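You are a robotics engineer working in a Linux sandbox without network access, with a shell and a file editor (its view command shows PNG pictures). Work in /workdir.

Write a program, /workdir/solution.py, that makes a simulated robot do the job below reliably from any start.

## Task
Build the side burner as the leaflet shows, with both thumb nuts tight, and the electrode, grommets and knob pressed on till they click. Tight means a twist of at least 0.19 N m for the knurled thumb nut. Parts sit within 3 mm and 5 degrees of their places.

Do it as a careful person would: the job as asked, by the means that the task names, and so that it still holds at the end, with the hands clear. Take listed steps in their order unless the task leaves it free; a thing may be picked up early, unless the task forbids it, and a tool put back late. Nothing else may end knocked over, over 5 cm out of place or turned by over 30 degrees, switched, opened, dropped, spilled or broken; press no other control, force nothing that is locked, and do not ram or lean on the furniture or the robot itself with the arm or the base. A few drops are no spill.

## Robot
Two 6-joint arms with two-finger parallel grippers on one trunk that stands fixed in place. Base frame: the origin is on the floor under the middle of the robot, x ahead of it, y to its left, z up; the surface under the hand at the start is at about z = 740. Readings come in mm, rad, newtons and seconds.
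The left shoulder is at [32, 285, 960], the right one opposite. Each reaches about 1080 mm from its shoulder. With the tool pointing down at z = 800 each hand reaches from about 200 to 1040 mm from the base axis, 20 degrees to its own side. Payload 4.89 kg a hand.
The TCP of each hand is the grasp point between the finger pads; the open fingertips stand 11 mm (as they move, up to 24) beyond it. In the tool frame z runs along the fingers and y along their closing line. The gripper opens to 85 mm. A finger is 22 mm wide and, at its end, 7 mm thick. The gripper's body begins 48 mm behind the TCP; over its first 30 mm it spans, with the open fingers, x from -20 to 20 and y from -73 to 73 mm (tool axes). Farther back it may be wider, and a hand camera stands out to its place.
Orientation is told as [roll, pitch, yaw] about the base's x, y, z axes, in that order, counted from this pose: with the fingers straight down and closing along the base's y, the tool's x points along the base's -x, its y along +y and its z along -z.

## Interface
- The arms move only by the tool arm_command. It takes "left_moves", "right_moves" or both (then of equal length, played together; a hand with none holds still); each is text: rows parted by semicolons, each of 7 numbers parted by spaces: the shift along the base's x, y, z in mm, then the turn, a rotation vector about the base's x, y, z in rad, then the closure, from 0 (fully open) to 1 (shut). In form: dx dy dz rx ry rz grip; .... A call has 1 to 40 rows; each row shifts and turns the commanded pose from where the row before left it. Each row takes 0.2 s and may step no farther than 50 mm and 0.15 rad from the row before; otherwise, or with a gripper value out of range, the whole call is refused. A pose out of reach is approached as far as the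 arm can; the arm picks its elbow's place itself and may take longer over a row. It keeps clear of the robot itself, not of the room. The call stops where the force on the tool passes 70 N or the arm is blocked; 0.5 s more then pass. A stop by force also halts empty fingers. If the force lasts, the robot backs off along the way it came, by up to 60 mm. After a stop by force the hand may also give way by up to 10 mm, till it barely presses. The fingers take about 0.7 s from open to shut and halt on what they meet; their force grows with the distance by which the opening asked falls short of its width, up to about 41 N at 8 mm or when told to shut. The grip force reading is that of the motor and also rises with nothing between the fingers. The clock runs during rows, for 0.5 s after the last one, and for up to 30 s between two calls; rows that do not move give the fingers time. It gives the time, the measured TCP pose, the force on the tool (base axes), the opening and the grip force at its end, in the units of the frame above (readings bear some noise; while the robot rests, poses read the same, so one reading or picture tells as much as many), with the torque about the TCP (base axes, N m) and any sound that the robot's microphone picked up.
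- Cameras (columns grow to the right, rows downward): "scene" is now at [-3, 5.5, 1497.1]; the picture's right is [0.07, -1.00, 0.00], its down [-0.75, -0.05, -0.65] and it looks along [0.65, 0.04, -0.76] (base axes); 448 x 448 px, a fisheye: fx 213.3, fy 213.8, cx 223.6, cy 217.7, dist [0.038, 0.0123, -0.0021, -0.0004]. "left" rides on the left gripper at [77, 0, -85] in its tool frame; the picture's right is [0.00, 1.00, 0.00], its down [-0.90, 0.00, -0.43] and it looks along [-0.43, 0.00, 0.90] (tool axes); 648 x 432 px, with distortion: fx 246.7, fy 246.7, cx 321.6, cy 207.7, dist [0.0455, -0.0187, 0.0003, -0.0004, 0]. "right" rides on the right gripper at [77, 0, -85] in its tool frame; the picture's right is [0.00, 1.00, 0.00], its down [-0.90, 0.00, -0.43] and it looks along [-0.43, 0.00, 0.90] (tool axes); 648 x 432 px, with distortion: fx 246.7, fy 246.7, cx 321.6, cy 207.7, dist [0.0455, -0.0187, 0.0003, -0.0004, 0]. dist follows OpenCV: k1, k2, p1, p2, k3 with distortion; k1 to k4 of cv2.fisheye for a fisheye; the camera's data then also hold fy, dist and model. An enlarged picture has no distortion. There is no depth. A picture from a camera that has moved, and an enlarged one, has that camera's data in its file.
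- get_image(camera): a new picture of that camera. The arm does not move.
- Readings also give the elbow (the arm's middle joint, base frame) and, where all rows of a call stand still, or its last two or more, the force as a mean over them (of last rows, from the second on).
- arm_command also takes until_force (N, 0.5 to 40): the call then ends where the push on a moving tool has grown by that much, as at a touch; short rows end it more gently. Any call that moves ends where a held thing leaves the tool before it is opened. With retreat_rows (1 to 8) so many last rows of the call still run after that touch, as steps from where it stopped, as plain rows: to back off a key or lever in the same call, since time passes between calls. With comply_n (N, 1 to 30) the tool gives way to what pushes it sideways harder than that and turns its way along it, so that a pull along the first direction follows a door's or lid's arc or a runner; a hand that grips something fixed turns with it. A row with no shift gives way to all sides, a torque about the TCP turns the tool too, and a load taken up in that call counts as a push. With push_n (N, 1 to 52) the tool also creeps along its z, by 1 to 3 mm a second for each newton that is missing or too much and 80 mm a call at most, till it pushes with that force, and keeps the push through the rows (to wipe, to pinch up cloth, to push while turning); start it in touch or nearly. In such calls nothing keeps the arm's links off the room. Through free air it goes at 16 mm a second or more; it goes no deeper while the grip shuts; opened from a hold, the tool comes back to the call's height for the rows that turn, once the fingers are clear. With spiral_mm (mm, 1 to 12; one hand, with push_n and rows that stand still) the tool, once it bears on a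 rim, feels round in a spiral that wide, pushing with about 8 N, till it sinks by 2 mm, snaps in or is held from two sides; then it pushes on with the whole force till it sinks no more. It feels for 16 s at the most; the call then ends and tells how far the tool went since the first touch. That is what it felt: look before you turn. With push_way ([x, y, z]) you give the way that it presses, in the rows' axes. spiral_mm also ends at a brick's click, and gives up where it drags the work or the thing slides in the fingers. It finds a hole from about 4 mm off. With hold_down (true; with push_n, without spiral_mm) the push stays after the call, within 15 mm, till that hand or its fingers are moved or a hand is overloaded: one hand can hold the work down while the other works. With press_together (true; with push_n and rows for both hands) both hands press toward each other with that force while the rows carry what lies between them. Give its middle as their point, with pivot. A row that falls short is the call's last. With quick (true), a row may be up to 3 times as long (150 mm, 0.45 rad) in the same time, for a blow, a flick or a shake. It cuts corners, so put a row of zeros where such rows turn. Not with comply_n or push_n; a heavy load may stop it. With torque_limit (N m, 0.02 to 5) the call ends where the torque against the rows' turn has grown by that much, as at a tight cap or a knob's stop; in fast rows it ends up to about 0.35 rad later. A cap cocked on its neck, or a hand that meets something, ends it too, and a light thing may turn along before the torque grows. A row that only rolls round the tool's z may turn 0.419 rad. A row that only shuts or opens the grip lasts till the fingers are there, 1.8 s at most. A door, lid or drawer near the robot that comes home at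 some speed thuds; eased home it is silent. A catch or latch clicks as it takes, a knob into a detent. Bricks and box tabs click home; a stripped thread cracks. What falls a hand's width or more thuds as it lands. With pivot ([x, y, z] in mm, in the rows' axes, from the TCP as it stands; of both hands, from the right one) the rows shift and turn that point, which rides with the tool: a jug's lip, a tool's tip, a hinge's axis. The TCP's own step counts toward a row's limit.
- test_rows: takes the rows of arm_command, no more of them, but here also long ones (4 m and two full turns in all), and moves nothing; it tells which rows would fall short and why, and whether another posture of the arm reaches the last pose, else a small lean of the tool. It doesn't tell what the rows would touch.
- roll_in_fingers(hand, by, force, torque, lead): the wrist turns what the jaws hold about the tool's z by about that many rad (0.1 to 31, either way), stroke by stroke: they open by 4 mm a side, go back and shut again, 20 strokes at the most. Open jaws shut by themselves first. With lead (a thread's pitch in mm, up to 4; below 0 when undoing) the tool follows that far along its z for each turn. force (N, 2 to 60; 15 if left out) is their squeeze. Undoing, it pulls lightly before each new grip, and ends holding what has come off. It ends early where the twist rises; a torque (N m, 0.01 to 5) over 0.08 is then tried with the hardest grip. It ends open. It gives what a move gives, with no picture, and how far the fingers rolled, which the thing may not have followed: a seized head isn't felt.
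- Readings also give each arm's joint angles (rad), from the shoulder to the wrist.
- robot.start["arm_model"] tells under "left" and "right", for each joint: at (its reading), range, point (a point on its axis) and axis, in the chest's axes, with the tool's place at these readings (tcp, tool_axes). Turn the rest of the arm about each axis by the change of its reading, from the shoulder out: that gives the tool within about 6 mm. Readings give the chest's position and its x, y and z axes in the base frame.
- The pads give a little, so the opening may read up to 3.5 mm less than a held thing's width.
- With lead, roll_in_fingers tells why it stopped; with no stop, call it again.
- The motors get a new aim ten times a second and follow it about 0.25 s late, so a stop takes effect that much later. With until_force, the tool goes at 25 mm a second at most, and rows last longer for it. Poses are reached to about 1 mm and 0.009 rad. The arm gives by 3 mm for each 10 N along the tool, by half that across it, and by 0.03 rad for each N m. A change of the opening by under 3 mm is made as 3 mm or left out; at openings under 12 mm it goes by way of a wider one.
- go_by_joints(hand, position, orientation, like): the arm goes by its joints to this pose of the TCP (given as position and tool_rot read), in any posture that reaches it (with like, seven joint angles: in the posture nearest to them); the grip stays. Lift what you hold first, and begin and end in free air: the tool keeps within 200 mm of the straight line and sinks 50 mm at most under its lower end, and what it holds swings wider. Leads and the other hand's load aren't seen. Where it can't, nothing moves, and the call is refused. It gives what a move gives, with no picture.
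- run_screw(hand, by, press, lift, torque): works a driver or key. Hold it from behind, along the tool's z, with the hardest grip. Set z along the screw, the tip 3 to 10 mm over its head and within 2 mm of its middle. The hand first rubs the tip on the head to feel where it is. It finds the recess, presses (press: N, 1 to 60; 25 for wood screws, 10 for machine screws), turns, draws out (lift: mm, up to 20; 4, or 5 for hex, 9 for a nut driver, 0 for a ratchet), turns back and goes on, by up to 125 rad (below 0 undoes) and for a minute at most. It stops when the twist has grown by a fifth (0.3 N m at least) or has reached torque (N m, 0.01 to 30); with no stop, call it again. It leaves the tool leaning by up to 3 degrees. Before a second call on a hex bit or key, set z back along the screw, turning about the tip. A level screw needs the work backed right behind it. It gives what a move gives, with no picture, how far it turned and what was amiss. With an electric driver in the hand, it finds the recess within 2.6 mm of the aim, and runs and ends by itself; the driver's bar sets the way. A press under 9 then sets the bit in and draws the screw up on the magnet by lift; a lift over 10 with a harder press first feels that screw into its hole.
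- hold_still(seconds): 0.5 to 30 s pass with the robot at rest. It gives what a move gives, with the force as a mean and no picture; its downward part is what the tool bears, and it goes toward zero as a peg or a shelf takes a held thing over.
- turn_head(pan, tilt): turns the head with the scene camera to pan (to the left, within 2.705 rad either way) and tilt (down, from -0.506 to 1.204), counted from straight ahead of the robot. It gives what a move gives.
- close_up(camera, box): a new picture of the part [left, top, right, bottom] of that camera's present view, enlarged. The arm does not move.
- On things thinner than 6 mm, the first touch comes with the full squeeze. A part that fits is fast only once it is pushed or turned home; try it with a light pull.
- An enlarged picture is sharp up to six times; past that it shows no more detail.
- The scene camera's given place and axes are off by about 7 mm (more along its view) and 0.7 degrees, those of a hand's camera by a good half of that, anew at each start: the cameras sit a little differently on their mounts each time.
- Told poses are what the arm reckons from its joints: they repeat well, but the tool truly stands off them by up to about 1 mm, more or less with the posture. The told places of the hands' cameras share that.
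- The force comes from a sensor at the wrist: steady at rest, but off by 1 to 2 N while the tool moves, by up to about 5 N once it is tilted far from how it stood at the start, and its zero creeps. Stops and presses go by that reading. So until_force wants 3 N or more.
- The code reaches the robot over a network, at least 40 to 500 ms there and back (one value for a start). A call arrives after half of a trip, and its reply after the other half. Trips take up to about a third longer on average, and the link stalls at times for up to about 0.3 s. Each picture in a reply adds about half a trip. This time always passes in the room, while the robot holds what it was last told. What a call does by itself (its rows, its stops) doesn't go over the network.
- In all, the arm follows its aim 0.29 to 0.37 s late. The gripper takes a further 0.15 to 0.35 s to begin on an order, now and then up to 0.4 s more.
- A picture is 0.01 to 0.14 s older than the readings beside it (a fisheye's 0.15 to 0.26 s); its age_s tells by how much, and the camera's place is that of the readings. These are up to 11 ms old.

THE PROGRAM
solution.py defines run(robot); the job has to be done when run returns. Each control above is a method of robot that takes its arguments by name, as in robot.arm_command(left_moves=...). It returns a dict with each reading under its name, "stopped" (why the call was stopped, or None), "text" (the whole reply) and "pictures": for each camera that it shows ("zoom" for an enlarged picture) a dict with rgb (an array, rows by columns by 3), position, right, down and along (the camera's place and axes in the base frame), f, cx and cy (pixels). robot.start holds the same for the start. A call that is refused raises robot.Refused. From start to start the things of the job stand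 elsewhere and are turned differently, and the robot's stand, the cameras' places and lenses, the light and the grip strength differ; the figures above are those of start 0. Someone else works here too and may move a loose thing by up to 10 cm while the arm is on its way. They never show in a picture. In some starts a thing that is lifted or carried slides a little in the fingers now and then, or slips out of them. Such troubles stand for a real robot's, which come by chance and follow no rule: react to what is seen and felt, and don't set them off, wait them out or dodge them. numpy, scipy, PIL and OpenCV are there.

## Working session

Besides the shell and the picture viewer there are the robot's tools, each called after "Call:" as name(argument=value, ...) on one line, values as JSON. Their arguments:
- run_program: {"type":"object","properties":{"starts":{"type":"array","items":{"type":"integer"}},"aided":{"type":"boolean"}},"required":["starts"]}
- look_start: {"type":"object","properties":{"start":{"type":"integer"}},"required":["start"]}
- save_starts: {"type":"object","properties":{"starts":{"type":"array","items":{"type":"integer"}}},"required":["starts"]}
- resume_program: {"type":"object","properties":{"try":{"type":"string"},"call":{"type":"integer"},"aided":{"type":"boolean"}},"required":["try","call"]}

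Start 0 reads:
time_s: 0.0
left_position: [529.4, 184.6, 1055.6]
left_tool_rot: [0.0, 0.0, 0.0]
left_ft_force: [0.0, 0.0, 0.0]
left_torque: [0.0, 0.0, 0.0]
left_gripper_width: 85.3
left_grasp_force: 0.0
left_joint angles: [0.206, 0.059, 0.0, 1.733, 1.792, 1.571, 0.208]
left_elbow: [82.9, 407.9, 1384.0]
right_position: [525.2, -195.4, 1050.0]
right_tool_rot: [0.0, 0.0, -0.004]
right_ft_force: [0.0, 0.0, 0.0]
right_torque: [0.0, 0.0, 0.0]
right_gripper_width: 85.3
right_grasp_force: 0.0
right_joint angles: [0.187, 0.042, 0.0, 1.766, 1.81, 1.571, 0.19]
right_elbow: [75.9, -409.8, 1384.8]
chest position: [0.0, 0.0, 960.1]
chest axes: [[1.0, 0.0, 0.0], [0.0, 1.0, 0.0], [0.0, 0.0, 1.0]]
head pan, tilt: [0.066, 0.857]
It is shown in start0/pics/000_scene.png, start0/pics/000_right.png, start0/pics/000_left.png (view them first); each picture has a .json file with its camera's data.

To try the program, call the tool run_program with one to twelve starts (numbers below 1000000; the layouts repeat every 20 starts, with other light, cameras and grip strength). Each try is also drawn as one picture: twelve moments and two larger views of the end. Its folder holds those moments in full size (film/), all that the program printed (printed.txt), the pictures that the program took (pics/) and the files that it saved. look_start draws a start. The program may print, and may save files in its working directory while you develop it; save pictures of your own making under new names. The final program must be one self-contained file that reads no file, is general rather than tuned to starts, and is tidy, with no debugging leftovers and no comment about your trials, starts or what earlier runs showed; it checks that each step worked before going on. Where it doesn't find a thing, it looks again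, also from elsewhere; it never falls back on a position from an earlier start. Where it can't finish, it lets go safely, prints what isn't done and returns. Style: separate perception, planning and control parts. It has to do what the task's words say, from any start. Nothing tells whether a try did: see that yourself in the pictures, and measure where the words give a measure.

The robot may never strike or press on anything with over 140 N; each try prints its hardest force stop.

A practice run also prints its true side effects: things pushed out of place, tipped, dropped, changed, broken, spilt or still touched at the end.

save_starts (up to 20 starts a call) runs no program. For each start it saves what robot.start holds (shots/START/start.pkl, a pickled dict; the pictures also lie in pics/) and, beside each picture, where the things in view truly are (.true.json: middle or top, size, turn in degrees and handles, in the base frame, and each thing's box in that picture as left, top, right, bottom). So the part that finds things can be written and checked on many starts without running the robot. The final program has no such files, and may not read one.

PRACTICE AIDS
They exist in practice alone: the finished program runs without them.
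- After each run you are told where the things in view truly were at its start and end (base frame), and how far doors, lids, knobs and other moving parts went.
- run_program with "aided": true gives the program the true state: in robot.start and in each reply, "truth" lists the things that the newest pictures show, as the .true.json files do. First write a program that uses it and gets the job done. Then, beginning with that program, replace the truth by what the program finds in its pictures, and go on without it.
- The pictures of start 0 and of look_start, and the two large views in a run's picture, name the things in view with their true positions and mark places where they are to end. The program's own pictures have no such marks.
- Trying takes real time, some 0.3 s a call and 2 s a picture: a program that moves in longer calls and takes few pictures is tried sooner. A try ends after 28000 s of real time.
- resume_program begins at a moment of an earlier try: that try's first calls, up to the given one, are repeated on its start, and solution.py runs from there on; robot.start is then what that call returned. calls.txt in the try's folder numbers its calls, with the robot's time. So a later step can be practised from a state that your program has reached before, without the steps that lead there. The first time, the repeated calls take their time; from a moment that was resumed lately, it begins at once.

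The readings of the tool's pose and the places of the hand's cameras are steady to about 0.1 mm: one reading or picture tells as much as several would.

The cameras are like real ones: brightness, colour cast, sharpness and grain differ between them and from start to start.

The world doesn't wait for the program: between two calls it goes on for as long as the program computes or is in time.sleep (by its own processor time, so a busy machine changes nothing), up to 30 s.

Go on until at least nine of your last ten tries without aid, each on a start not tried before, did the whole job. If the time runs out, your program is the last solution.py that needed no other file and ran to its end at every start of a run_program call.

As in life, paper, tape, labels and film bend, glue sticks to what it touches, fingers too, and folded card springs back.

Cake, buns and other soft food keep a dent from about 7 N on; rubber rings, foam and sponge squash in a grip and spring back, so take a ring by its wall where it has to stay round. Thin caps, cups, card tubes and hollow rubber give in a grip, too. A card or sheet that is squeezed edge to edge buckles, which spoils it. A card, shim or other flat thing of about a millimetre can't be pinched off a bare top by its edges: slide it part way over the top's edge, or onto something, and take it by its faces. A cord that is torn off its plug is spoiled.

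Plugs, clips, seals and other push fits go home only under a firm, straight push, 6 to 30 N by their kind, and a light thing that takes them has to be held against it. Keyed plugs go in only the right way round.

```bash
cd /workdir; ls -laR . | head -50; cat start0/pics/*.json; nproc; free -g; python3 -c "import cv2, numpy, scipy; print(cv2.__version__, numpy.__version__, scipy.__version__)"; python3 --version; pip list 2>/dev/null
```

```text
.:
total 16
drwxr-xr-x  4 agent agent 4096 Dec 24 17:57 .
drwxr-xr-x 22 root  root  4096 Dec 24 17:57 ..
drwxr-xr-x  2 agent agent 4096 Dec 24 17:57 pics
drwxr-xr-x  3 agent agent 4096 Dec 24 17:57 start0

./pics:
total 8
drwxr-xr-x 2 agent agent 4096 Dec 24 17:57 .
drwxr-xr-x 4 agent agent 4096 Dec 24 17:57 ..

./start0:
total 12
drwxr-xr-x 3 agent agent 4096 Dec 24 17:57 .
drwxr-xr-x 4 agent agent 4096 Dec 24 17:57 ..
drwxr-xr-x 2 agent agent 4096 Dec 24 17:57 pics

./start0/pics:
total 936
drwxr-xr-x 2 agent agent   4096 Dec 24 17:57 .
drwxr-xr-x 3 agent agent   4096 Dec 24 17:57 ..
-rw-r--r-- 1 agent agent    270 Jan  1  1970 000_left.json
-rw-r--r-- 1 agent agent 337783 Jan  1  1970 000_left.png
-rw-r--r-- 1 agent agent    271 Jan  1  1970 000_right.json
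-rw-r--r-- 1 agent agent 337904 Jan  1  1970 000_right.png
-rw-r--r-- 1 agent agent    269 Jan  1  1970 000_scene.json
-rw-r--r-- 1 agent agent 254932 Jan  1  1970 000_scene.png
{"position": [452.1, 183.2, 1140.3], "right": [-0.0013, 1.0, -0.0], "down": [0.9024, 0.0012, 0.4309], "along": [0.4309, 0.0005, -0.9024], "f": 246.7, "cx": 321.6, "cy": 207.7, "fy": 246.7, "dist": [0.0455, -0.0187, 0.0003, -0.0004, 0], "model": "radial", "age_s": 0.034}{"position": [449.0, -194.8, 1134.3], "right": [0.0023, 1.0, 0.001], "down": [0.9023, -0.0025, 0.431], "along": [0.431, -0.0001, -0.9023], "f": 246.7, "cx": 321.6, "cy": 207.7, "fy": 246.7, "dist": [0.0455, -0.0187, 0.0003, -0.0004, 0], "model": "radial", "age_s": 0.037}{"position": [-3.0, 5.5, 1497.1], "right": [0.0664, -0.9978, 0.0], "down": [-0.7543, -0.0502, -0.6546], "along": [0.6532, 0.0434, -0.7559], "f": 213.3, "cx": 223.6, "cy": 217.7, "fy": 213.8, "dist": [0.038, 0.0123, -0.0021, -0.0004], "model": "fisheye", "age_s": 0.168}2
               total        used        free      shared  buff/cache   available
Mem:               3           0           3           0           0           3
Swap:              0           0           0
4.12.0 2.3.5 1.16.1
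Python 3.13.15
```

View /workdir/start0/pics/000_scene.png

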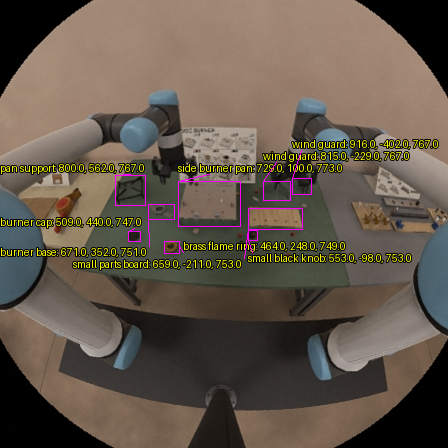

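View /workdir/start0/pics/000_right.png

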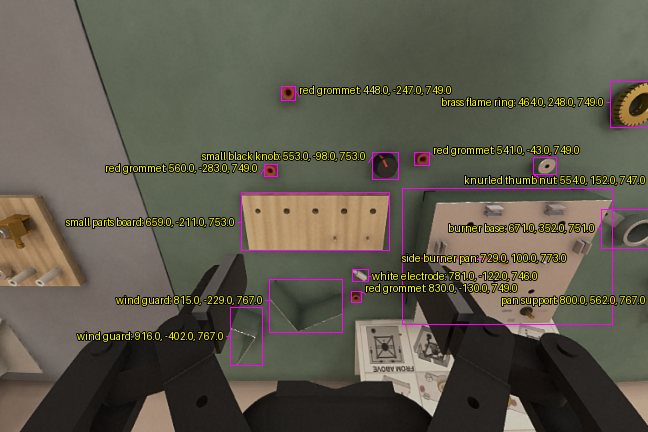

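View /workdir/start0/pics/000_left.png

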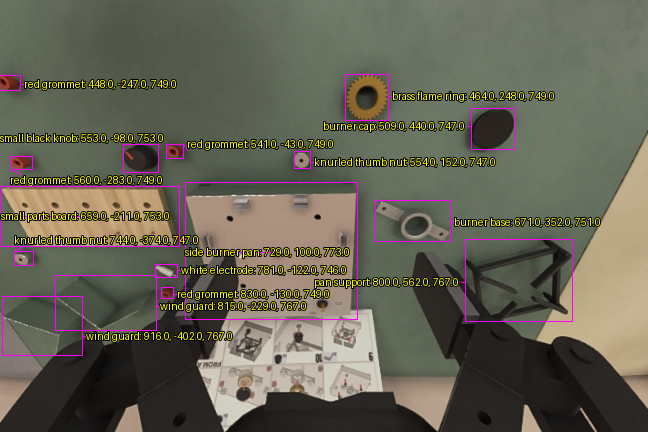

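Call:
save_starts(starts=[0,1,2,3,4,5,6,7,8,9,10,11,12,13,14,15,16,17,18,19])

```text
shots/0: start.pkl, pics/000_scene.true.json, pics/000_right.true.json, pics/000_left.true.json
shots/1: start.pkl, pics/000_scene.true.json, pics/000_right.true.json, pics/000_left.true.json
shots/2: start.pkl, pics/000_scene.true.json, pics/000_right.true.json, pics/000_left.true.json
shots/3: start.pkl, pics/000_scene.true.json, pics/000_right.true.json, pics/000_left.true.json
shots/4: start.pkl, pics/000_scene.true.json, pics/000_right.true.json, pics/000_left.true.json
shots/5: start.pkl, pics/000_scene.true.json, pics/000_right.true.json, pics/000_left.true.json
shots/6: start.pkl, pics/000_scene.true.json, pics/000_right.true.json, pics/000_left.true.json
shots/7: start.pkl, pics/000_scene.true.json, pics/000_right.true.json, pics/000_left.true.json
shots/8: start.pkl, pics/000_scene.true.json, pics/000_right.true.json, pics/000_left.true.json
shots/9: start.pkl, pics/000_scene.true.json, pics/000_right.true.json, pics/000_left.true.json
shots/10: start.pkl, pics/000_scene.true.json, pics/000_right.true.json, pics/000_left.true.json
shots/11: start.pkl, pics/000_scene.true.json, pics/000_right.true.json, pics/000_left.true.json
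shots/12: start.pkl, pics/000_scene.true.json, pics/000_right.true.json, pics/000_left.true.json
shots/13: start.pkl, pics/000_scene.true.json, pics/000_right.true.json, pics/000_left.true.json
shots/14: start.pkl, pics/000_scene.true.json, pics/000_right.true.json, pics/000_left.true.json
shots/15: start.pkl, pics/000_scene.true.json, pics/000_right.true.json, pics/000_left.true.json
shots/16: start.pkl, pics/000_scene.true.json, pics/000_right.true.json, pics/000_left.true.json
shots/17: start.pkl, pics/000_scene.true.json, pics/000_right.true.json, pics/000_left.true.json
shots/18: start.pkl, pics/000_scene.true.json, pics/000_right.true.json, pics/000_left.true.json
shots/19: start.pkl, pics/000_scene.true.json, pics/000_right.true.json, pics/000_left.true.json
```

```bash
cd /workdir; ls shots/0 shots/0/pics; cat shots/0/pics/000_scene.true.json; echo; cat shots/0/pics/000_left.true.json; echo; python3 -c "
import pickle
d=pickle.load(open('shots/0/start.pkl','rb'))
for k,v in d.items():
    if k=='pictures':
        for c,p in v.items(): print(c,{a:(b if a!='rgb' else b.shape) for a,b in p.items()})
    else: print(k,':',v)
"
```

```text
shots/0:
pics
start.pkl

shots/0/pics:
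000_left.json
000_left.png
000_left.true.json
000_right.json
000_right.png
000_right.true.json
000_scene.json
000_scene.png
000_scene.true.json
{"time_s": 0.0, "things": [{"name": "side burner pan", "centre": [729.0, 100.0, 773.0], "size": [281.0, 262.0, 67.0], "yaw": 91.0, "tilt": 0, "foot_top_z": [740.0, 807.0], "box": [178, 181, 240, 226]}, {"name": "burner base", "centre": [671.0, 352.0, 751.0], "size": [148.0, 54.0, 22.0], "yaw": -115.0, "tilt": 0, "foot_top_z": [740.0, 762.0], "box": [148, 204, 174, 219]}, {"name": "brass flame ring", "centre": [464.0, 248.0, 749.0], "size": [58.0, 58.0, 18.0], "yaw": 9.0, "tilt": 0, "foot_top_z": [740.0, 758.0], "box": [164, 241, 179, 253]}, {"name": "burner cap", "centre": [509.0, 440.0, 747.0], "size": [58.0, 58.0, 15.0], "yaw": -65.0, "tilt": 0, "foot_top_z": [740.0, 755.0], "box": [128, 231, 140, 241]}, {"name": "pan support", "centre": [800.0, 562.0, 767.0], "size": [151.0, 151.0, 55.0], "yaw": 111.0, "tilt": 0, "foot_top_z": [740.0, 795.0], "box": [115, 175, 145, 205]}, {"name": "wind guard", "centre": [815.0, -229.0, 767.0], "size": [102.0, 102.0, 55.0], "yaw": -151.0, "tilt": 0, "foot_top_z": [740.0, 795.0], "box": [263, 181, 290, 200]}, {"name": "wind guard", "centre": [916.0, -402.0, 767.0], "size": [102.0, 102.0, 55.0], "yaw": -30.0, "tilt": 0, "foot_top_z": [740.0, 795.0], "box": [292, 178, 311, 194]}, {"name": "red grommet", "centre": [541.0, -43.0, 749.0], "size": [18.0, 18.0, 19.0], "yaw": -69.0, "tilt": 0, "foot_top_z": [740.0, 759.0]}, {"name": "red grommet", "centre": [830.0, -130.0, 749.0], "size": [18.0, 18.0, 19.0], "yaw": -153.0, "tilt": 0, "foot_top_z": [740.0, 759.0]}, {"name": "red grommet", "centre": [448.0, -247.0, 749.0], "size": [18.0, 18.0, 19.0], "yaw": 149.0, "tilt": 0, "foot_top_z": [740.0, 759.0]},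 {"name": "red grommet", "centre": [560.0, -283.0, 749.0], "size": [18.0, 18.0, 19.0], "yaw": 176.0, "tilt": 0, "foot_top_z": [740.0, 759.0]}, {"name": "white electrode", "centre": [781.0, -122.0, 746.0], "size": [12.0, 12.0, 40.0], "yaw": -129.0, "tilt": 90, "foot_top_z": [740.0, 752.0]}, {"name": "small black knob", "centre": [553.0, -98.0, 753.0], "size": [38.0, 38.0, 27.0], "yaw": 29.0, "tilt": 0, "foot_top_z": [740.0, 767.0], "box": [248, 230, 257, 240]}, {"name": "knurled thumb nut", "centre": [554.0, 152.0, 747.0], "size": [25.0, 25.0, 15.0], "yaw": -54.0, "tilt": 0, "foot_top_z": [740.0, 755.0]}, {"name": "knurled thumb nut", "centre": [744.0, -374.0, 747.0], "size": [25.0, 25.0, 15.0], "yaw": -167.0, "tilt": 0, "foot_top_z": [740.0, 755.0]}, {"name": "small parts board", "centre": [659.0, -211.0, 753.0], "size": [250.0, 110.0, 26.0], "yaw": -90.0, "tilt": 0, "foot_top_z": [740.0, 766.0], "box": [248, 208, 302, 229]}]}
{"time_s": 0.0, "things": [{"name": "side burner pan", "centre": [729.0, 100.0, 773.0], "size": [281.0, 262.0, 67.0], "yaw": 91.0, "tilt": 0, "foot_top_z": [740.0, 807.0], "box": [185, 182, 357, 319]}, {"name": "burner base", "centre": [671.0, 352.0, 751.0], "size": [148.0, 54.0, 22.0], "yaw": -115.0, "tilt": 0, "foot_top_z": [740.0, 762.0], "box": [375, 200, 450, 241]}, {"name": "brass flame ring", "centre": [464.0, 248.0, 749.0], "size": [58.0, 58.0, 18.0], "yaw": 9.0, "tilt": 0, "foot_top_z": [740.0, 758.0], "box": [345, 74, 388, 120]}, {"name": "burner cap", "centre": [509.0, 440.0, 747.0], "size": [58.0, 58.0, 15.0], "yaw": -65.0, "tilt": 0, "foot_top_z": [740.0, 755.0], "box": [471, 108, 514, 149]}, {"name": "pan support", "centre": [800.0, 562.0, 767.0], "size": [151.0, 151.0, 55.0], "yaw": 111.0, "tilt": 0, "foot_top_z": [740.0, 795.0], "box":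 [465, 239, 572, 321]}, {"name": "wind guard", "centre": [815.0, -229.0, 767.0], "size": [102.0, 102.0, 55.0], "yaw": -151.0, "tilt": 0, "foot_top_z": [740.0, 795.0], "box": [55, 275, 156, 330]}, {"name": "wind guard", "centre": [916.0, -402.0, 767.0], "size": [102.0, 102.0, 55.0], "yaw": -30.0, "tilt": 0, "foot_top_z": [740.0, 795.0], "box": [2, 296, 82, 355]}, {"name": "red grommet", "centre": [541.0, -43.0, 749.0], "size": [18.0, 18.0, 19.0], "yaw": -69.0, "tilt": 0, "foot_top_z": [740.0, 759.0], "box": [166, 144, 183, 158]}, {"name": "red grommet", "centre": [830.0, -130.0, 749.0], "size": [18.0, 18.0, 19.0], "yaw": -153.0, "tilt": 0, "foot_top_z": [740.0, 759.0], "box": [161, 287, 173, 298]}, {"name": "red grommet", "centre": [448.0, -247.0, 749.0], "size": [18.0, 18.0, 19.0], "yaw": 149.0, "tilt": 0, "foot_top_z": [740.0, 759.0], "box": [-5, 75, 20, 90]}, {"name": "red grommet", "centre": [560.0, -283.0, 749.0], "size": [18.0, 18.0, 19.0], "yaw": 176.0, "tilt": 0, "foot_top_z": [740.0, 759.0], "box": [10, 156, 32, 169]}, {"name": "white electrode", "centre": [781.0, -122.0, 746.0], "size": [12.0, 12.0, 40.0], "yaw": -129.0, "tilt": 90, "foot_top_z": [740.0, 752.0], "box": [155, 264, 177, 277]}, {"name": "small black knob", "centre": [553.0, -98.0, 753.0], "size": [38.0, 38.0, 27.0], "yaw": 29.0, "tilt": 0, "foot_top_z": [740.0, 767.0], "box": [123, 144, 158, 172]}, {"name": "knurled thumb nut", "centre": [554.0, 152.0, 747.0], "size": [25.0, 25.0, 15.0], "yaw": -54.0, "tilt": 0, "foot_top_z": [740.0, 755.0], "box": [294, 151, 310, 168]}, {"name": "knurled thumb nut", "centre": [744.0, -374.0, 747.0], "size": [25.0, 25.0, 15.0], "yaw": -167.0, "tilt": 0, "foot_top_z": [740.0, 755.0], "box": [14, 251, 33, 265]}, {"name": "small parts board", "centre": [659.0, -211.0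, 753.0], "size": [250.0, 110.0, 26.0], "yaw": -90.0, "tilt": 0, "foot_top_z": [740.0, 766.0], "box": [1, 186, 179, 246]}]}
stopped : None
text : time_s: 0.0
left_position: [529.4, 184.6, 1055.6]
left_tool_rot: [0.0, 0.0, 0.0]
left_ft_force: [0.0, 0.0, 0.0]
left_torque: [0.0, 0.0, 0.0]
left_gripper_width: 85.3
left_grasp_force: 0.0
left_joint angles: [0.206, 0.059, 0.0, 1.733, 1.792, 1.571, 0.208]
left_elbow: [82.9, 407.9, 1384.0]
right_position: [525.2, -195.4, 1050.0]
right_tool_rot: [0.0, 0.0, -0.004]
right_ft_force: [0.0, 0.0, 0.0]
right_torque: [0.0, 0.0, 0.0]
right_gripper_width: 85.3
right_grasp_force: 0.0
right_joint angles: [0.187, 0.042, 0.0, 1.766, 1.81, 1.571, 0.19]
right_elbow: [75.9, -409.8, 1384.8]
chest position: [0.0, 0.0, 960.1]
chest axes: [[1.0, 0.0, 0.0], [0.0, 1.0, 0.0], [0.0, 0.0, 1.0]]
head pan, tilt: [0.066, 0.857]
time_s : 0.0
left_position : [529.4, 184.6, 1055.6]
left_tool_rot : [0.0, 0.0, 0.0]
left_ft_force : [0.0, 0.0, 0.0]
left_torque : [0.0, 0.0, 0.0]
left_gripper_width : 85.3
left_grasp_force : 0.0
left_joint angles : [0.206, 0.059, 0.0, 1.733, 1.792, 1.571, 0.208]
left_elbow : [82.9, 407.9, 1384.0]
right_position : [525.2, -195.4, 1050.0]
right_tool_rot : [0.0, 0.0, -0.004]
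right_ft_force : [0.0, 0.0, 0.0]
right_torque : [0.0, 0.0, 0.0]
right_gripper_width : 85.3
right_grasp_force : 0.0
right_joint angles : [0.187, 0.042, 0.0, 1.766, 1.81, 1.571, 0.19]
right_elbow : [75.9, -409.8, 1384.8]
chest position : [0.0, 0.0, 960.1]
chest axes : [[1.0, 0.0, 0.0], [0.0, 1.0, 0.0], [0.0, 0.0, 1.0]]
head pan, tilt : [0.066, 0.857]
scene {'position': array([  -3. ,    5.5, 1497.1]), 'right': array([ 0.0664, -0.9978,  0.    ]), 'down': array([-0.7543, -0.0502, -0.6546]), 'along': array([ 0.6532,  0.0434, -0.7559]), 'f': 213.3, 'cx': 223.6, 'cy': 217.7, 'fy': 213.8, 'dist': array([ 0.038 ,  0.0123, -0.0021, -0.0004]), 'model': 'fisheye', 'age_s': 0.168, 'rgb': (448, 448, 3)}
right {'position': array([ 449. , -194.8, 1134.3]), 'right': array([0.0023, 1.    , 0.001 ]), 'down': array([ 0.9023, -0.0025,  0.431 ]), 'along': array([ 4.310e-01, -1.000e-04, -9.023e-01]), 'f': 246.7, 'cx': 321.6, 'cy': 207.7, 'fy': 246.7, 'dist': array([ 0.0455, -0.0187,  0.0003, -0.0004,  0.    ]), 'model': 'radial', 'age_s': 0.037, 'rgb': (432, 648, 3)}
left {'position': array([ 452.1,  183.2, 1140.3]), 'right': array([-0.0013,  1.    , -0.    ]), 'down': array([0.9024, 0.0012, 0.4309]), 'along': array([ 4.309e-01,  5.000e-04, -9.024e-01]), 'f': 246.7, 'cx': 321.6, 'cy': 207.7, 'fy': 246.7, 'dist': array([ 0.0455, -0.0187,  0.0003, -0.0004,  0.    ]), 'model': 'radial', 'age_s': 0.034, 'rgb': (432, 648, 3)}
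arm_model : {'left': {'at': [0.20665, 0.05969, 0.0, 1.73364, 1.79333, 1.57062, 0.20735], 'range': [[-2.96706, 2.96706], [-1.65806, 1.95477], [0.0, 0.0], [0.03491, 2.86234], [-1.15192, 4.76475], [-2.96706, 2.96706], [-3.05433, 3.05433]], 'point': [[60.0, 420.0, 0.0], [31.7, 284.9, 0.0], [31.7, 284.9, 0.0], [83.4, 408.0, 424.2], [457.6, 329.5, 337.7], [431.5, 205.2, 337.7], [529.4, 184.7, 237.8]], 'axis': [[0.0, 0.0, -1.0], [0.2051, 0.9787, 0.0], [0.0, 0.0, 0.0], [0.2051, 0.9787, 0.0], [-0.2051, -0.9787, 0.0], [0.9787, -0.2051, 0.0], [0.0, 0.0001, 1.0]], 'slides': [False, False, False, False, False, False, False], 'tcp': [529.4, 184.7, 95.7], 'tool_axes': [[-1.0, -0.0007, 0.0], [-0.0007, 1.0, -0.0001], [0.0, -0.0001, -1.0]]}, 'right': {'at': [0.1871, 0.04224, 0.0, 1.76715, 1.80973, 1.56992, 0.18989], 'range': [[-2.96706, 2.96706], [-1.65806, 1.95477], [0.0, 0.0], [0.03491, 2.86234], [-1.15192, 4.76475], [-2.96706, 2.96706], [-3.05433, 3.05433]], 'point': [[60.0, -420.0, 0.0], [34.3, -284.4, 0.0], [34.3, -284.4, 0.0], [76.3, -409.8, 424.6], [450.6, -338.9, 332.0], [426.9, -214.1, 332.0], [525.2, -195.5, 232.0]], 'axis': [[0.0, 0.0, 1.0], [-0.186, 0.9825, 0.0], [0.0, 0.0, 0.0], [-0.186, 0.9825, 0.0], [0.186, -0.9825, 0.0], [-0.9825, -0.186, -0.0004], [0.0002, 0.0008, -1.0]], 'slides': [False, False, False, False, False, False, False], 'tcp': [525.2, -195.3, 90.0], 'tool_axes': [[-1.0, 0.0027, -0.0002], [0.0027, 1.0, 0.0008], [0.0002, 0.0008, -1.0]]}}
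```

```bash
cd /workdir; cat > solution.py <<'EOF'
import numpy as np, cv2
def run(robot):
    r = robot.close_up(camera="scene", box=[180,120,260,200])
    print(r['text'])
    print({k:(v if k!='rgb' else v.shape) for k,v in r['pictures']['zoom'].items()})
    r = robot.arm_command(left_moves="0 40 0 0 0 0 0;0 40 0 0 0 0 0;0 40 0 0 0 0 0;0 40 0 0 0 0 0")
    print(r['text']); print(r.keys()); print(r['pictures'].keys())
    r = robot.close_up(camera="scene", box=[180,115,260,195])
    r = robot.close_up(camera="scene", box=[170,165,250,245])
    r = robot.close_up(camera="left", box=[100,150,340,330])
    print({k:(v if k!='rgb' else v.shape) for k,v in r['pictures']['zoom'].items()})
    print(dir(robot))
EOF
python3 - <<'EOF'
import cv2, numpy as np
ims=[cv2.imread(f'/workdir/shots/{i}/pics/000_scene.png')[100:300,60:390] for i in range(20)]
rows=[np.hstack(ims[i*4:i*4+4]) for i in range(5)]
cv2.imwrite('/workdir/pics/all_scene.png',cv2.resize(np.vstack(rows),None,fx=1.4,fy=1.4,interpolation=cv2.INTER_CUBIC))
EOF
```

```text
(no output)
```

Call:
run_program(starts=[0], aided=true)

```text
start 0: the program ran to its end; ended at 4 s after 5 calls; force stops 0; side effects: none; picture: runs/002_start0/film.png
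truly, at the start (base frame, mm): side burner pan middle [729.0, 100.0, 773.0], turned 91.0 degrees; burner base middle [671.0, 352.0, 751.0], turned -115.0 degrees; brass flame ring middle [464.0, 248.0, 749.0], turned 9.0 degrees; burner cap middle [509.0, 440.0, 747.0], turned -65.0 degrees; pan support middle [800.0, 562.0, 767.0], turned 111.0 degrees; wind guard middle [815.0, -229.0, 767.0], turned -151.0 degrees; wind guard middle [916.0, -402.0, 767.0], turned -30.0 degrees; red grommet middle [541.0, -43.0, 749.0], turned -69.0 degrees; red grommet middle [830.0, -130.0, 749.0], turned -153.0 degrees; red grommet middle [448.0, -247.0, 749.0], turned 149.0 degrees; red grommet middle [560.0, -283.0, 749.0], turned 176.0 degrees; white electrode middle [781.0, -122.0, 746.0], turned -129.0 degrees; small black knob middle [553.0, -98.0, 753.0], turned 29.0 degrees; knurled thumb nut middle [554.0, 152.0, 747.0], turned -54.0 degrees; knurled thumb nut middle [744.0, -374.0, 747.0], turned -167.0 degrees; small parts board middle [659.0, -211.0, 753.0], turned -90.0 degrees
truly, at the end (base frame, mm): side burner pan middle [729.0, 100.0, 773.0], turned 91.0 degrees; burner base middle [671.0, 352.0, 751.0], turned -115.0 degrees; brass flame ring middle [464.0, 248.0, 749.0], turned 9.0 degrees; burner cap middle [509.0, 440.0, 747.0], turned -65.0 degrees; pan support middle [800.0, 562.0, 767.0], turned 111.0 degrees; wind guard middle [815.0, -229.0, 767.0], turned -151.0 degrees; wind guard middle [916.0, -402.0, 767.0], turned -30.0 degrees; red grommet middle [541.0, -43.0, 749.0], turned -69.0 degrees; red grommet middle [830.0, -130.0, 749.0], turned -153.0 degrees; red grommet middle [448.0, -247.0, 749.0], turned 149.0 degrees; red grommet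 middle [560.0, -283.0, 749.0], turned 176.0 degrees; white electrode middle [781.0, -122.0, 746.0], turned -129.0 degrees; small black knob middle [553.0, -98.0, 753.0], turned 29.0 degrees; knurled thumb nut middle [554.0, 152.0, 747.0], turned -54.0 degrees; knurled thumb nut middle [744.0, -374.0, 747.0], turned -167.0 degrees; small parts board middle [659.0, -211.0, 753.0], turned -90.0 degrees
5.11 times; it has an f, cx and cy of its own
{'position': array([  -3. ,    5.5, 1497.1]), 'right': array([ 0.0664, -0.9978,  0.    ]), 'down': array([-0.7543, -0.0502, -0.6546]), 'along': array([ 0.6532,  0.0434, -0.7559]), 'f': 1090.5, 'cx': 244.1, 'cy': 538.0, 'age_s': 0.171, 'rgb': (448, 448, 3)}
time_s: 2.0
left_position: [529.5, 344.8, 1055.6]
left_tool_rot: [-0.004, 0.0, 0.0]
left_ft_force: [0.0, -0.5, 0.4]
left_torque: [0.09, -0.01, -0.02]
left_gripper_width: 85.3
left_grasp_force: 0.0
left_joint angles: [-0.129, -0.063, 0.0, 1.855, 1.792, 1.567, -0.129]
left_elbow: [34.9, 410.2, 1384.1]
right_position: [525.2, -195.4, 1050.1]
right_tool_rot: [0.002, 0.0, -0.004]
right_ft_force: [0.3, -0.2, 0.1]
right_torque: [0.02, 0.04, 0.0]
right_gripper_width: 85.3
right_grasp_force: 0.0
right_joint angles: [0.187, 0.042, 0.0, 1.768, 1.81, 1.569, 0.19]
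right_elbow: [75.9, -409.8, 1384.8]
left joints allow a turn about the tool's z of: [2.793, -3.142]
chest position: [0.0, 0.0, 960.1]
chest axes: [[1.0, 0.0001, 0.0], [-0.0001, 1.0, 0.0], [0.0, 0.0, 1.0]]
head pan, tilt: [0.066, 0.857]
dict_keys(['stopped', 'text', 'time_s', 'left_position', 'left_tool_rot', 'left_ft_force', 'left_torque', 'left_gripper_width', 'left_grasp_force', 'left_joint angles', 'left_elbow', 'right_position', 'right_tool_rot', 'right_ft_force', 'right_torque', 'right_gripper_width', 'right_grasp_force', 'right_joint angles', 'right_elbow', "left joints allow a turn about the tool's z of", 'chest position', 'chest axes', 'head pan, tilt', 'truth', 'pictures'])
dict_keys([])
{'position': array([ 452.2,  343.2, 1140.4]), 'right': array([-1.e-03,  1.e+00, -2.e-04]), 'down': array([0.9023, 0.001 , 0.4311]), 'along': array([ 4.311e-01,  3.000e-04, -9.023e-01]), 'f': 602.4, 'cx': 565.4, 'cy': 140.5, 'age_s': 0.026, 'rgb': (436, 648, 3)}
['Refused', '__class__', '__delattr__', '__dict__', '__dir__', '__doc__', '__eq__', '__firstlineno__', '__format__', '__ge__', '__getattr__', '__getattribute__', '__getstate__', '__gt__', '__hash__', '__init__', '__init_subclass__', '__le__', '__lt__', '__module__', '__ne__', '__new__', '__reduce__', '__reduce_ex__', '__repr__', '__setattr__', '__sizeof__', '__static_attributes__', '__str__', '__subclasshook__', '__weakref__', '_answer', '_n', 'start']
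```

View /workdir/pics/all_scene.png

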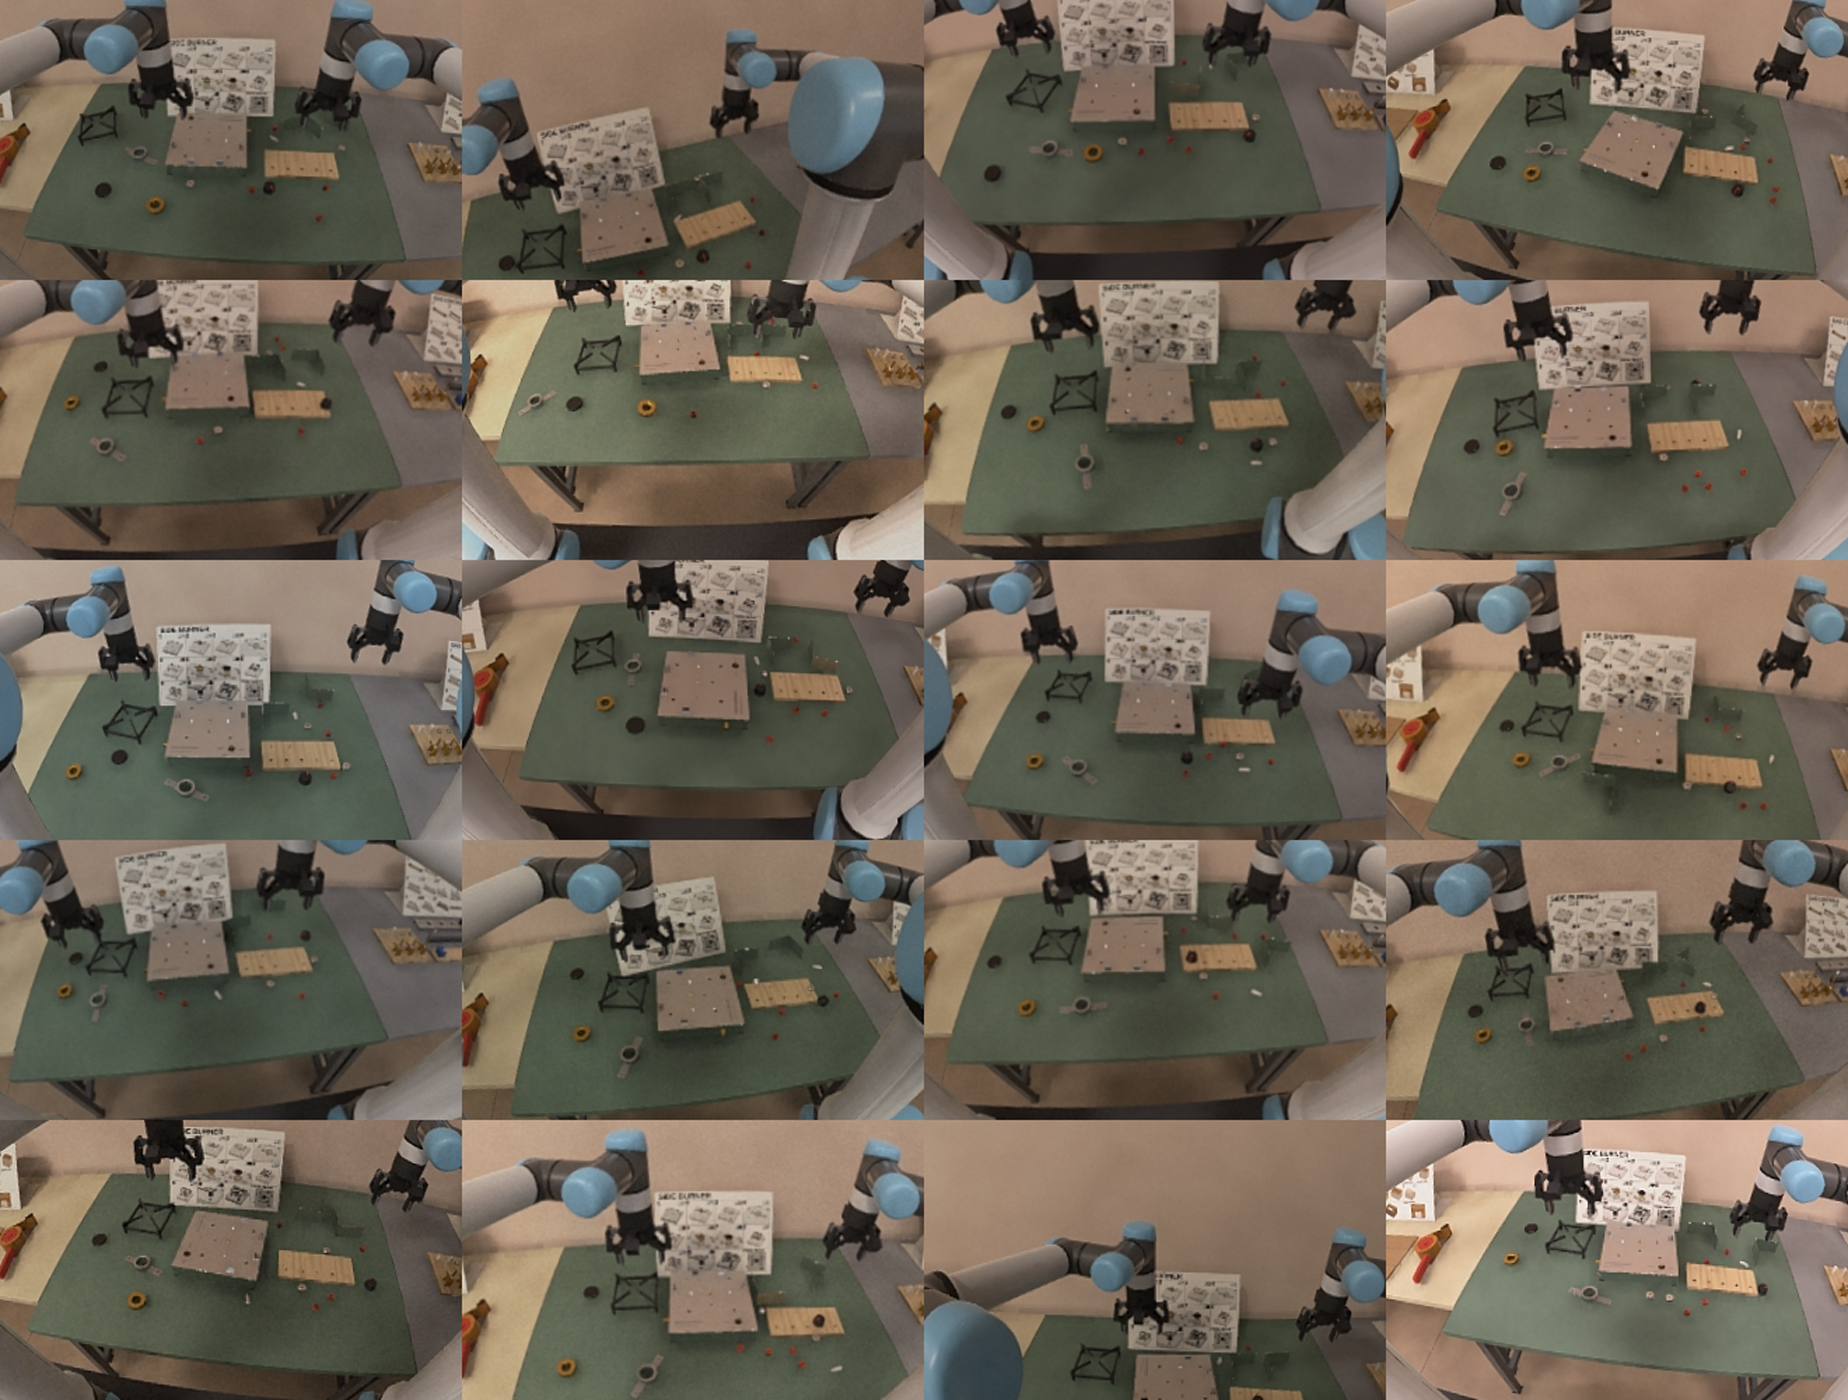

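```bash
cd /workdir; ls -R runs/002_start0 | head -40; cat runs/002_start0/calls.txt; python3 - <<'EOF'
import json,glob
for s in range(20):
    T={}
    allt=[]
    for c in ['scene','left','right']:
        for t in json.load(open(f'/workdir/shots/{s}/pics/000_{c}.true.json'))['things']:
            key=(t['name'],tuple(t['centre']))
            T[key]=t
    print('---',s)
    print('; '.join(f"{t['name'].split()[-1]} {[int(x) for x in t['centre']]} y{int(t['yaw'])}"+(f" T{t['tilt']}" if t['tilt'] else '') for t in sorted(T.values(),key=lambda t:t['name'])))
EOF
```

```text
runs/002_start0:
calls.txt
film
film.png
pics
printed.txt
solution.py

runs/002_start0/film:
00_0s.png
01_0s.png
02_0s.png
03_0s.png
04_0s.png
05_0s.png
06_4s.png
07_4s.png
08_4s.png
09_4s.png
10_4s.png
11_4s.png

runs/002_start0/pics:
000_left.json
000_left.png
000_right.json
000_right.png
000_scene.json
000_scene.png
001_zoom.json
001_zoom.png
003_zoom.json
003_zoom.png
004_zoom.json
004_zoom.png
005_zoom.json
005_zoom.png
1 0.2 s close_up
2 2.0 s arm_command
3 2.4 s close_up
4 2.8 s close_up
5 3.3 s close_up
--- 0
ring [464, 248, 749] y9; base [671, 352, 751] y-115; cap [509, 440, 747] y-65; nut [554, 152, 747] y-54; nut [744, -374, 747] y-167; support [800, 562, 767] y111; grommet [541, -43, 749] y-69; grommet [830, -130, 749] y-153; grommet [448, -247, 749] y149; grommet [560, -283, 749] y176; pan [729, 100, 773] y91; knob [553, -98, 753] y29; board [659, -211, 753] y-90; electrode [781, -122, 746] y-129 T90; guard [815, -229, 767] y-151; guard [916, -402, 767] y-30
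--- 1
ring [421, 361, 749] y129; base [413, 105, 751] y-111; cap [641, 345, 747] y-100; nut [787, -395, 747] y131; nut [454, -192, 747] y-72; support [646, 209, 767] y-99; grommet [602, -535, 749] y-30; grommet [464, -74, 749] y-173; grommet [455, -480, 749] y161; pan [650, -52, 773] y-96; knob [453, -267, 753] y-5; board [559, -361, 753] y-90; electrode [626, -250, 746] y-59 T90; guard [702, -305, 767] y-90; guard [700, -435, 767] y-90
--- 2
ring [474, 152, 749] y27; base [495, 291, 751] y82; cap [417, 473, 747] y-31; nut [513, 66, 747] y-12; nut [599, -372, 747] y-128; support [747, 391, 767] y-109; grommet [476, -132, 749] y-108; grommet [473, 8, 749] y49; grommet [877, -158, 749] y-169; grommet [513, -79, 749] y99; pan [696, 101, 773] y-92; knob [524, -333, 753] y-66; board [609, -211, 753] y-90; electrode [866, -264, 746] y152 T90; guard [762, -149, 767] y80; guard [841, -375, 767] y-76
--- 3
ring [507, 394, 749] y49; base [616, 382, 751] y-81; cap [529, 533, 747] y77; nut [924, -159, 747] y-3; nut [798, -319, 747] y171; support [815, 457, 767] y-67; grommet [542, -384, 749] y38; grommet [589, -400, 749] y-138; grommet [758, -298, 749] y-170; grommet [714, -399, 749] y112; pan [656, 95, 773] y-104; knob [564, -265, 753] y-46; board [659, -211, 753] y-90; electrode [749, -248, 746] y117 T90; guard [791, -147, 767] y-87; guard [910, -337, 767] y-33
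--- 4
ring [692, 513, 749] y-89; base [494, 339, 751] y59; cap [879, 441, 747] y115; nut [900, -222, 747] y108; nut [537, -10, 747] y-145; support [685, 289, 767] y-93; grommet [518, -267, 749] y146; grommet [500, 45, 749] y-113; grommet [992, -270, 749] y150; grommet [936, -283, 749] y-87; pan [728, 28, 773] y-91; knob [620, -373, 767] y149; board [637, -257, 753] y-92; electrode [729, -312, 746] y-114 T90; guard [789, -198, 767] y-172; guard [820, -354, 767] y-179
--- 5
ring [541, 134, 749] y22; base [589, 530, 751] y126; cap [572, 381, 747] y136; nut [960, -202, 747] y168; nut [634, -255, 747] y-28; support [782, 329, 767] y-90; grommet [632, -429, 749] y12; grommet [782, -245, 749] y-92 T90; grommet [512, -9, 749] y16; grommet [987, -344, 749] y117; pan [787, 50, 773] y-86; knob [960, -266, 753] y95; board [709, -261, 753] y-90; guard [850, -195, 767] y-90; guard [856, -321, 767] y-98
--- 6
ring [571, 337, 749] y100; base [410, 161, 751] y7; cap [636, 450, 747] y-85; nut [443, -410, 747] y-3; nut [444, -186, 747] y-167; support [681, 209, 767] y-90; grommet [635, -417, 749] y164; grommet [691, -535, 749] y-113; grommet [832, -463, 749] y-130; grommet [469, -118, 749] y-51; pan [645, -51, 773] y86; knob [436, -353, 753] y-140; board [559, -361, 753] y-90; electrode [378, -335, 746] y-97 T90; guard [731, -286, 767] y-10; guard [717, -418, 767] y-85
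--- 7
ring [550, 334, 749] y-12; base [388, 283, 751] y-20; cap [567, 458, 747] y172; nut [786, -229, 747] y77; nut [479, -168, 747] y-119; support [687, 312, 767] y10; grommet [369, -215, 749] y105; grommet [412, -262, 749] y12; grommet [405, -408, 749] y-70; grommet [369, -286, 749] y-57; pan [636, 61, 773] y-93; knob [794, -343, 753] y111; board [559, -261, 753] y-90; electrode [559, -444, 746] y158 T90; guard [701, -174, 767] y-88; guard [700, -355, 767] y-90
--- 8
ring [517, 534, 749] y-109; base [476, 146, 751] y-114; cap [588, 387, 747] y-14; nut [560, -358, 747] y2; nut [737, -256, 747] y130; support [739, 380, 767] y-104; grommet [700, -323, 749] y75; grommet [535, -40, 749] y-26; grommet [847, -325, 749] y-149; grommet [523, -305, 749] y-63; pan [696, 98, 773] y-90; knob [515, -214, 753] y157; board [609, -211, 753] y-90; electrode [797, -219, 746] y180 T90; guard [762, -142, 767] y-93; guard [944, -335, 767] y-3
--- 9
ring [522, 297, 749] y-128; base [676, 228, 751] y0; cap [445, 190, 747] y-122; nut [653, -214, 752] y13 T90; nut [603, -517, 747] y38; support [738, 381, 767] y-77; grommet [501, -396, 749] y43; grommet [405, -203, 749] y13; grommet [838, -362, 749] y65; grommet [509, -300, 749] y17; pan [570, -13, 773] y-2; knob [587, -193, 753] y-179; board [609, -361, 753] y-90; electrode [726, -197, 746] y-169 T90; guard [749, -293, 767] y-85; guard [749, -449, 767] y-11
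--- 10
ring [536, 419, 749] y123; base [522, 263, 751] y54; cap [745, 455, 747] y45; nut [929, -170, 747] y178; nut [593, -250, 747] y-118; support [909, 389, 767] y-95; grommet [643, -200, 749] y-78; grommet [521, -71, 749] y-78; grommet [591, -147, 749] y-126; grommet [574, -353, 749] y-37; pan [780, 42, 773] y-89; knob [584, -76, 753] y-163; board [709, -261, 753] y-90; electrode [545, -262, 746] y86 T90; guard [834, -181, 767] y-87; guard [979, -394, 767] y-56
--- 11
ring [566, 404, 749] y-71; base [572, 271, 751] y-48; cap [716, 522, 747] y141; nut [773, -338, 747] y-27; nut [538, -139, 747] y28; support [747, 361, 767] y178; grommet [478, -312, 749] y125; grommet [805, -296, 749] y93; grommet [847, -223, 749] y139; grommet [482, -379, 749] y94; pan [690, 38, 773] y-91; knob [539, -274, 761] y-178 T28; board [609, -261, 753] y-90; electrode [682, -452, 746] y154 T90; guard [467, 130, 767] y179; guard [920, -314, 767] y1
--- 12
ring [629, 477, 749] y-120; base [569, 339, 751] y174; cap [790, 467, 747] y34; nut [653, -407, 747] y-135; nut [561, -227, 747] y35; support [751, 308, 767] y-102; grommet [520, 52, 749] y-95; grommet [780, -274, 749] y-168; grommet [565, 126, 749] y98; grommet [500, -316, 749] y-175; pan [727, 42, 773] y-91; knob [778, -415, 753] y-71; board [659, -261, 753] y-90; electrode [545, -53, 746] y-155 T90; guard [814, -176, 767] y-80; guard [1009, -329, 767] y0
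--- 13
ring [574, 275, 749] y17; base [476, 118, 751] y-24; cap [868, 331, 747] y-145; nut [656, -522, 761] y108; nut [725, -333, 752] y159 T56; support [723, 134, 767] y-100; grommet [719, -270, 749] y86; grommet [480, -328, 749] y178; grommet [620, -618, 749] y97; grommet [573, -384, 749] y1; pan [642, -108, 773] y-2; knob [595, -549, 761] y159 T29; board [659, -411, 753] y-90; electrode [778, -612, 746] y71 T90; guard [811, -332, 767] y-86; guard [870, -501, 767] y-163
--- 14
ring [488, 368, 749] y24; base [484, 186, 751] y-86; cap [703, 547, 747] y26; nut [859, -206, 747] y-55; nut [576, -196, 747] y33; support [743, 304, 767] y-98; grommet [757, -344, 749] y16; grommet [495, -222, 749] y150; grommet [755, -458, 749] y117; grommet [793, -158, 749] y66; pan [708, 45, 773] y87; knob [648, -167, 767] y-34; board [659, -261, 753] y-90; electrode [506, -357, 746] y-119 T90; guard [868, -301, 767] y2; guard [647, -480, 767] y-99
--- 15
ring [623, 345, 749] y-33; base [646, 195, 751] y11; cap [742, 397, 747] y176; nut [691, -463, 761] y-24; nut [541, -236, 747] y-70; support [861, 268, 767] y-3; grommet [489, -116, 749] y-149; grommet [511, -167, 749] y-12; grommet [773, -370, 749] y68; grommet [560, -375, 749] y59; pan [727, -18, 773] y95; knob [642, -392, 767] y78; board [668, -349, 753] y-89; electrode [769, -474, 746] y53 T90; guard [818, -275, 767] y-97; guard [889, -441, 767] y-55
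--- 16
ring [412, 332, 749] y-150; base [554, 355, 751] y-111; cap [647, 558, 747] y93; nut [520, -159, 747] y-81; nut [687, -252, 747] y-92; support [755, 388, 767] y-97; grommet [788, -84, 749] y65; grommet [716, -390, 749] y-41; grommet [454, -200, 749] y-46; grommet [495, -249, 749] y-97; pan [653, 100, 773] y174; knob [562, -394, 753] y-150; board [609, -211, 753] y-90; electrode [459, 4, 746] y11 T90; guard [892, -200, 767] y85; guard [829, -342, 767] y5
--- 17
ring [435, 331, 749] y131; base [415, 91, 751] y150; cap [740, 306, 747] y143; nut [620, -273, 752] y-7 T90; nut [500, -425, 747] y59; support [714, 141, 767] y-90; grommet [410, -350, 749] y-152; grommet [464, -261, 749] y-92; grommet [486, -178, 749] y-24; grommet [462, -336, 749] y37; pan [653, -96, 773] y-92; knob [555, -451, 767] y-76; board [569, -410, 753] y-94; electrode [387, -462, 746] y96 T90; guard [710, -309, 767] y1; guard [776, -487, 767] y138
--- 18
ring [479, 132, 749] y-21; base [537, 249, 751] y174; cap [554, 351, 747] y145; nut [565, -549, 747] y77; nut [831, -480, 747] y-140; support [763, 231, 767] y88; grommet [462, -214, 749] y170; grommet [518, -542, 749] y104; grommet [523, -418, 749] y-94 T90; grommet [873, -340, 749] y105; pan [677, -46, 773] y-179; knob [600, -312, 767] y-4; board [605, -352, 753] y-98; electrode [811, -217, 746] y161 T90; guard [750, -295, 767] y-90; guard [750, -435, 767] y-90
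--- 19
ring [699, 503, 749] y-98; base [577, 179, 751] y-104; cap [883, 488, 747] y-6; nut [601, -13, 747] y-79; nut [599, -77, 747] y-94; support [819, 299, 767] y85; grommet [594, -192, 749] y115; grommet [546, -132, 749] y-52; grommet [782, -212, 749] y83 T93; grommet [849, -295, 749] y10; pan [785, 47, 773] y-87; knob [680, -408, 753] y80; board [709, -261, 753] y-90; electrode [801, -361, 746] y58 T90; guard [909, -197, 767] y-175; guard [853, -459, 767] y-92
```

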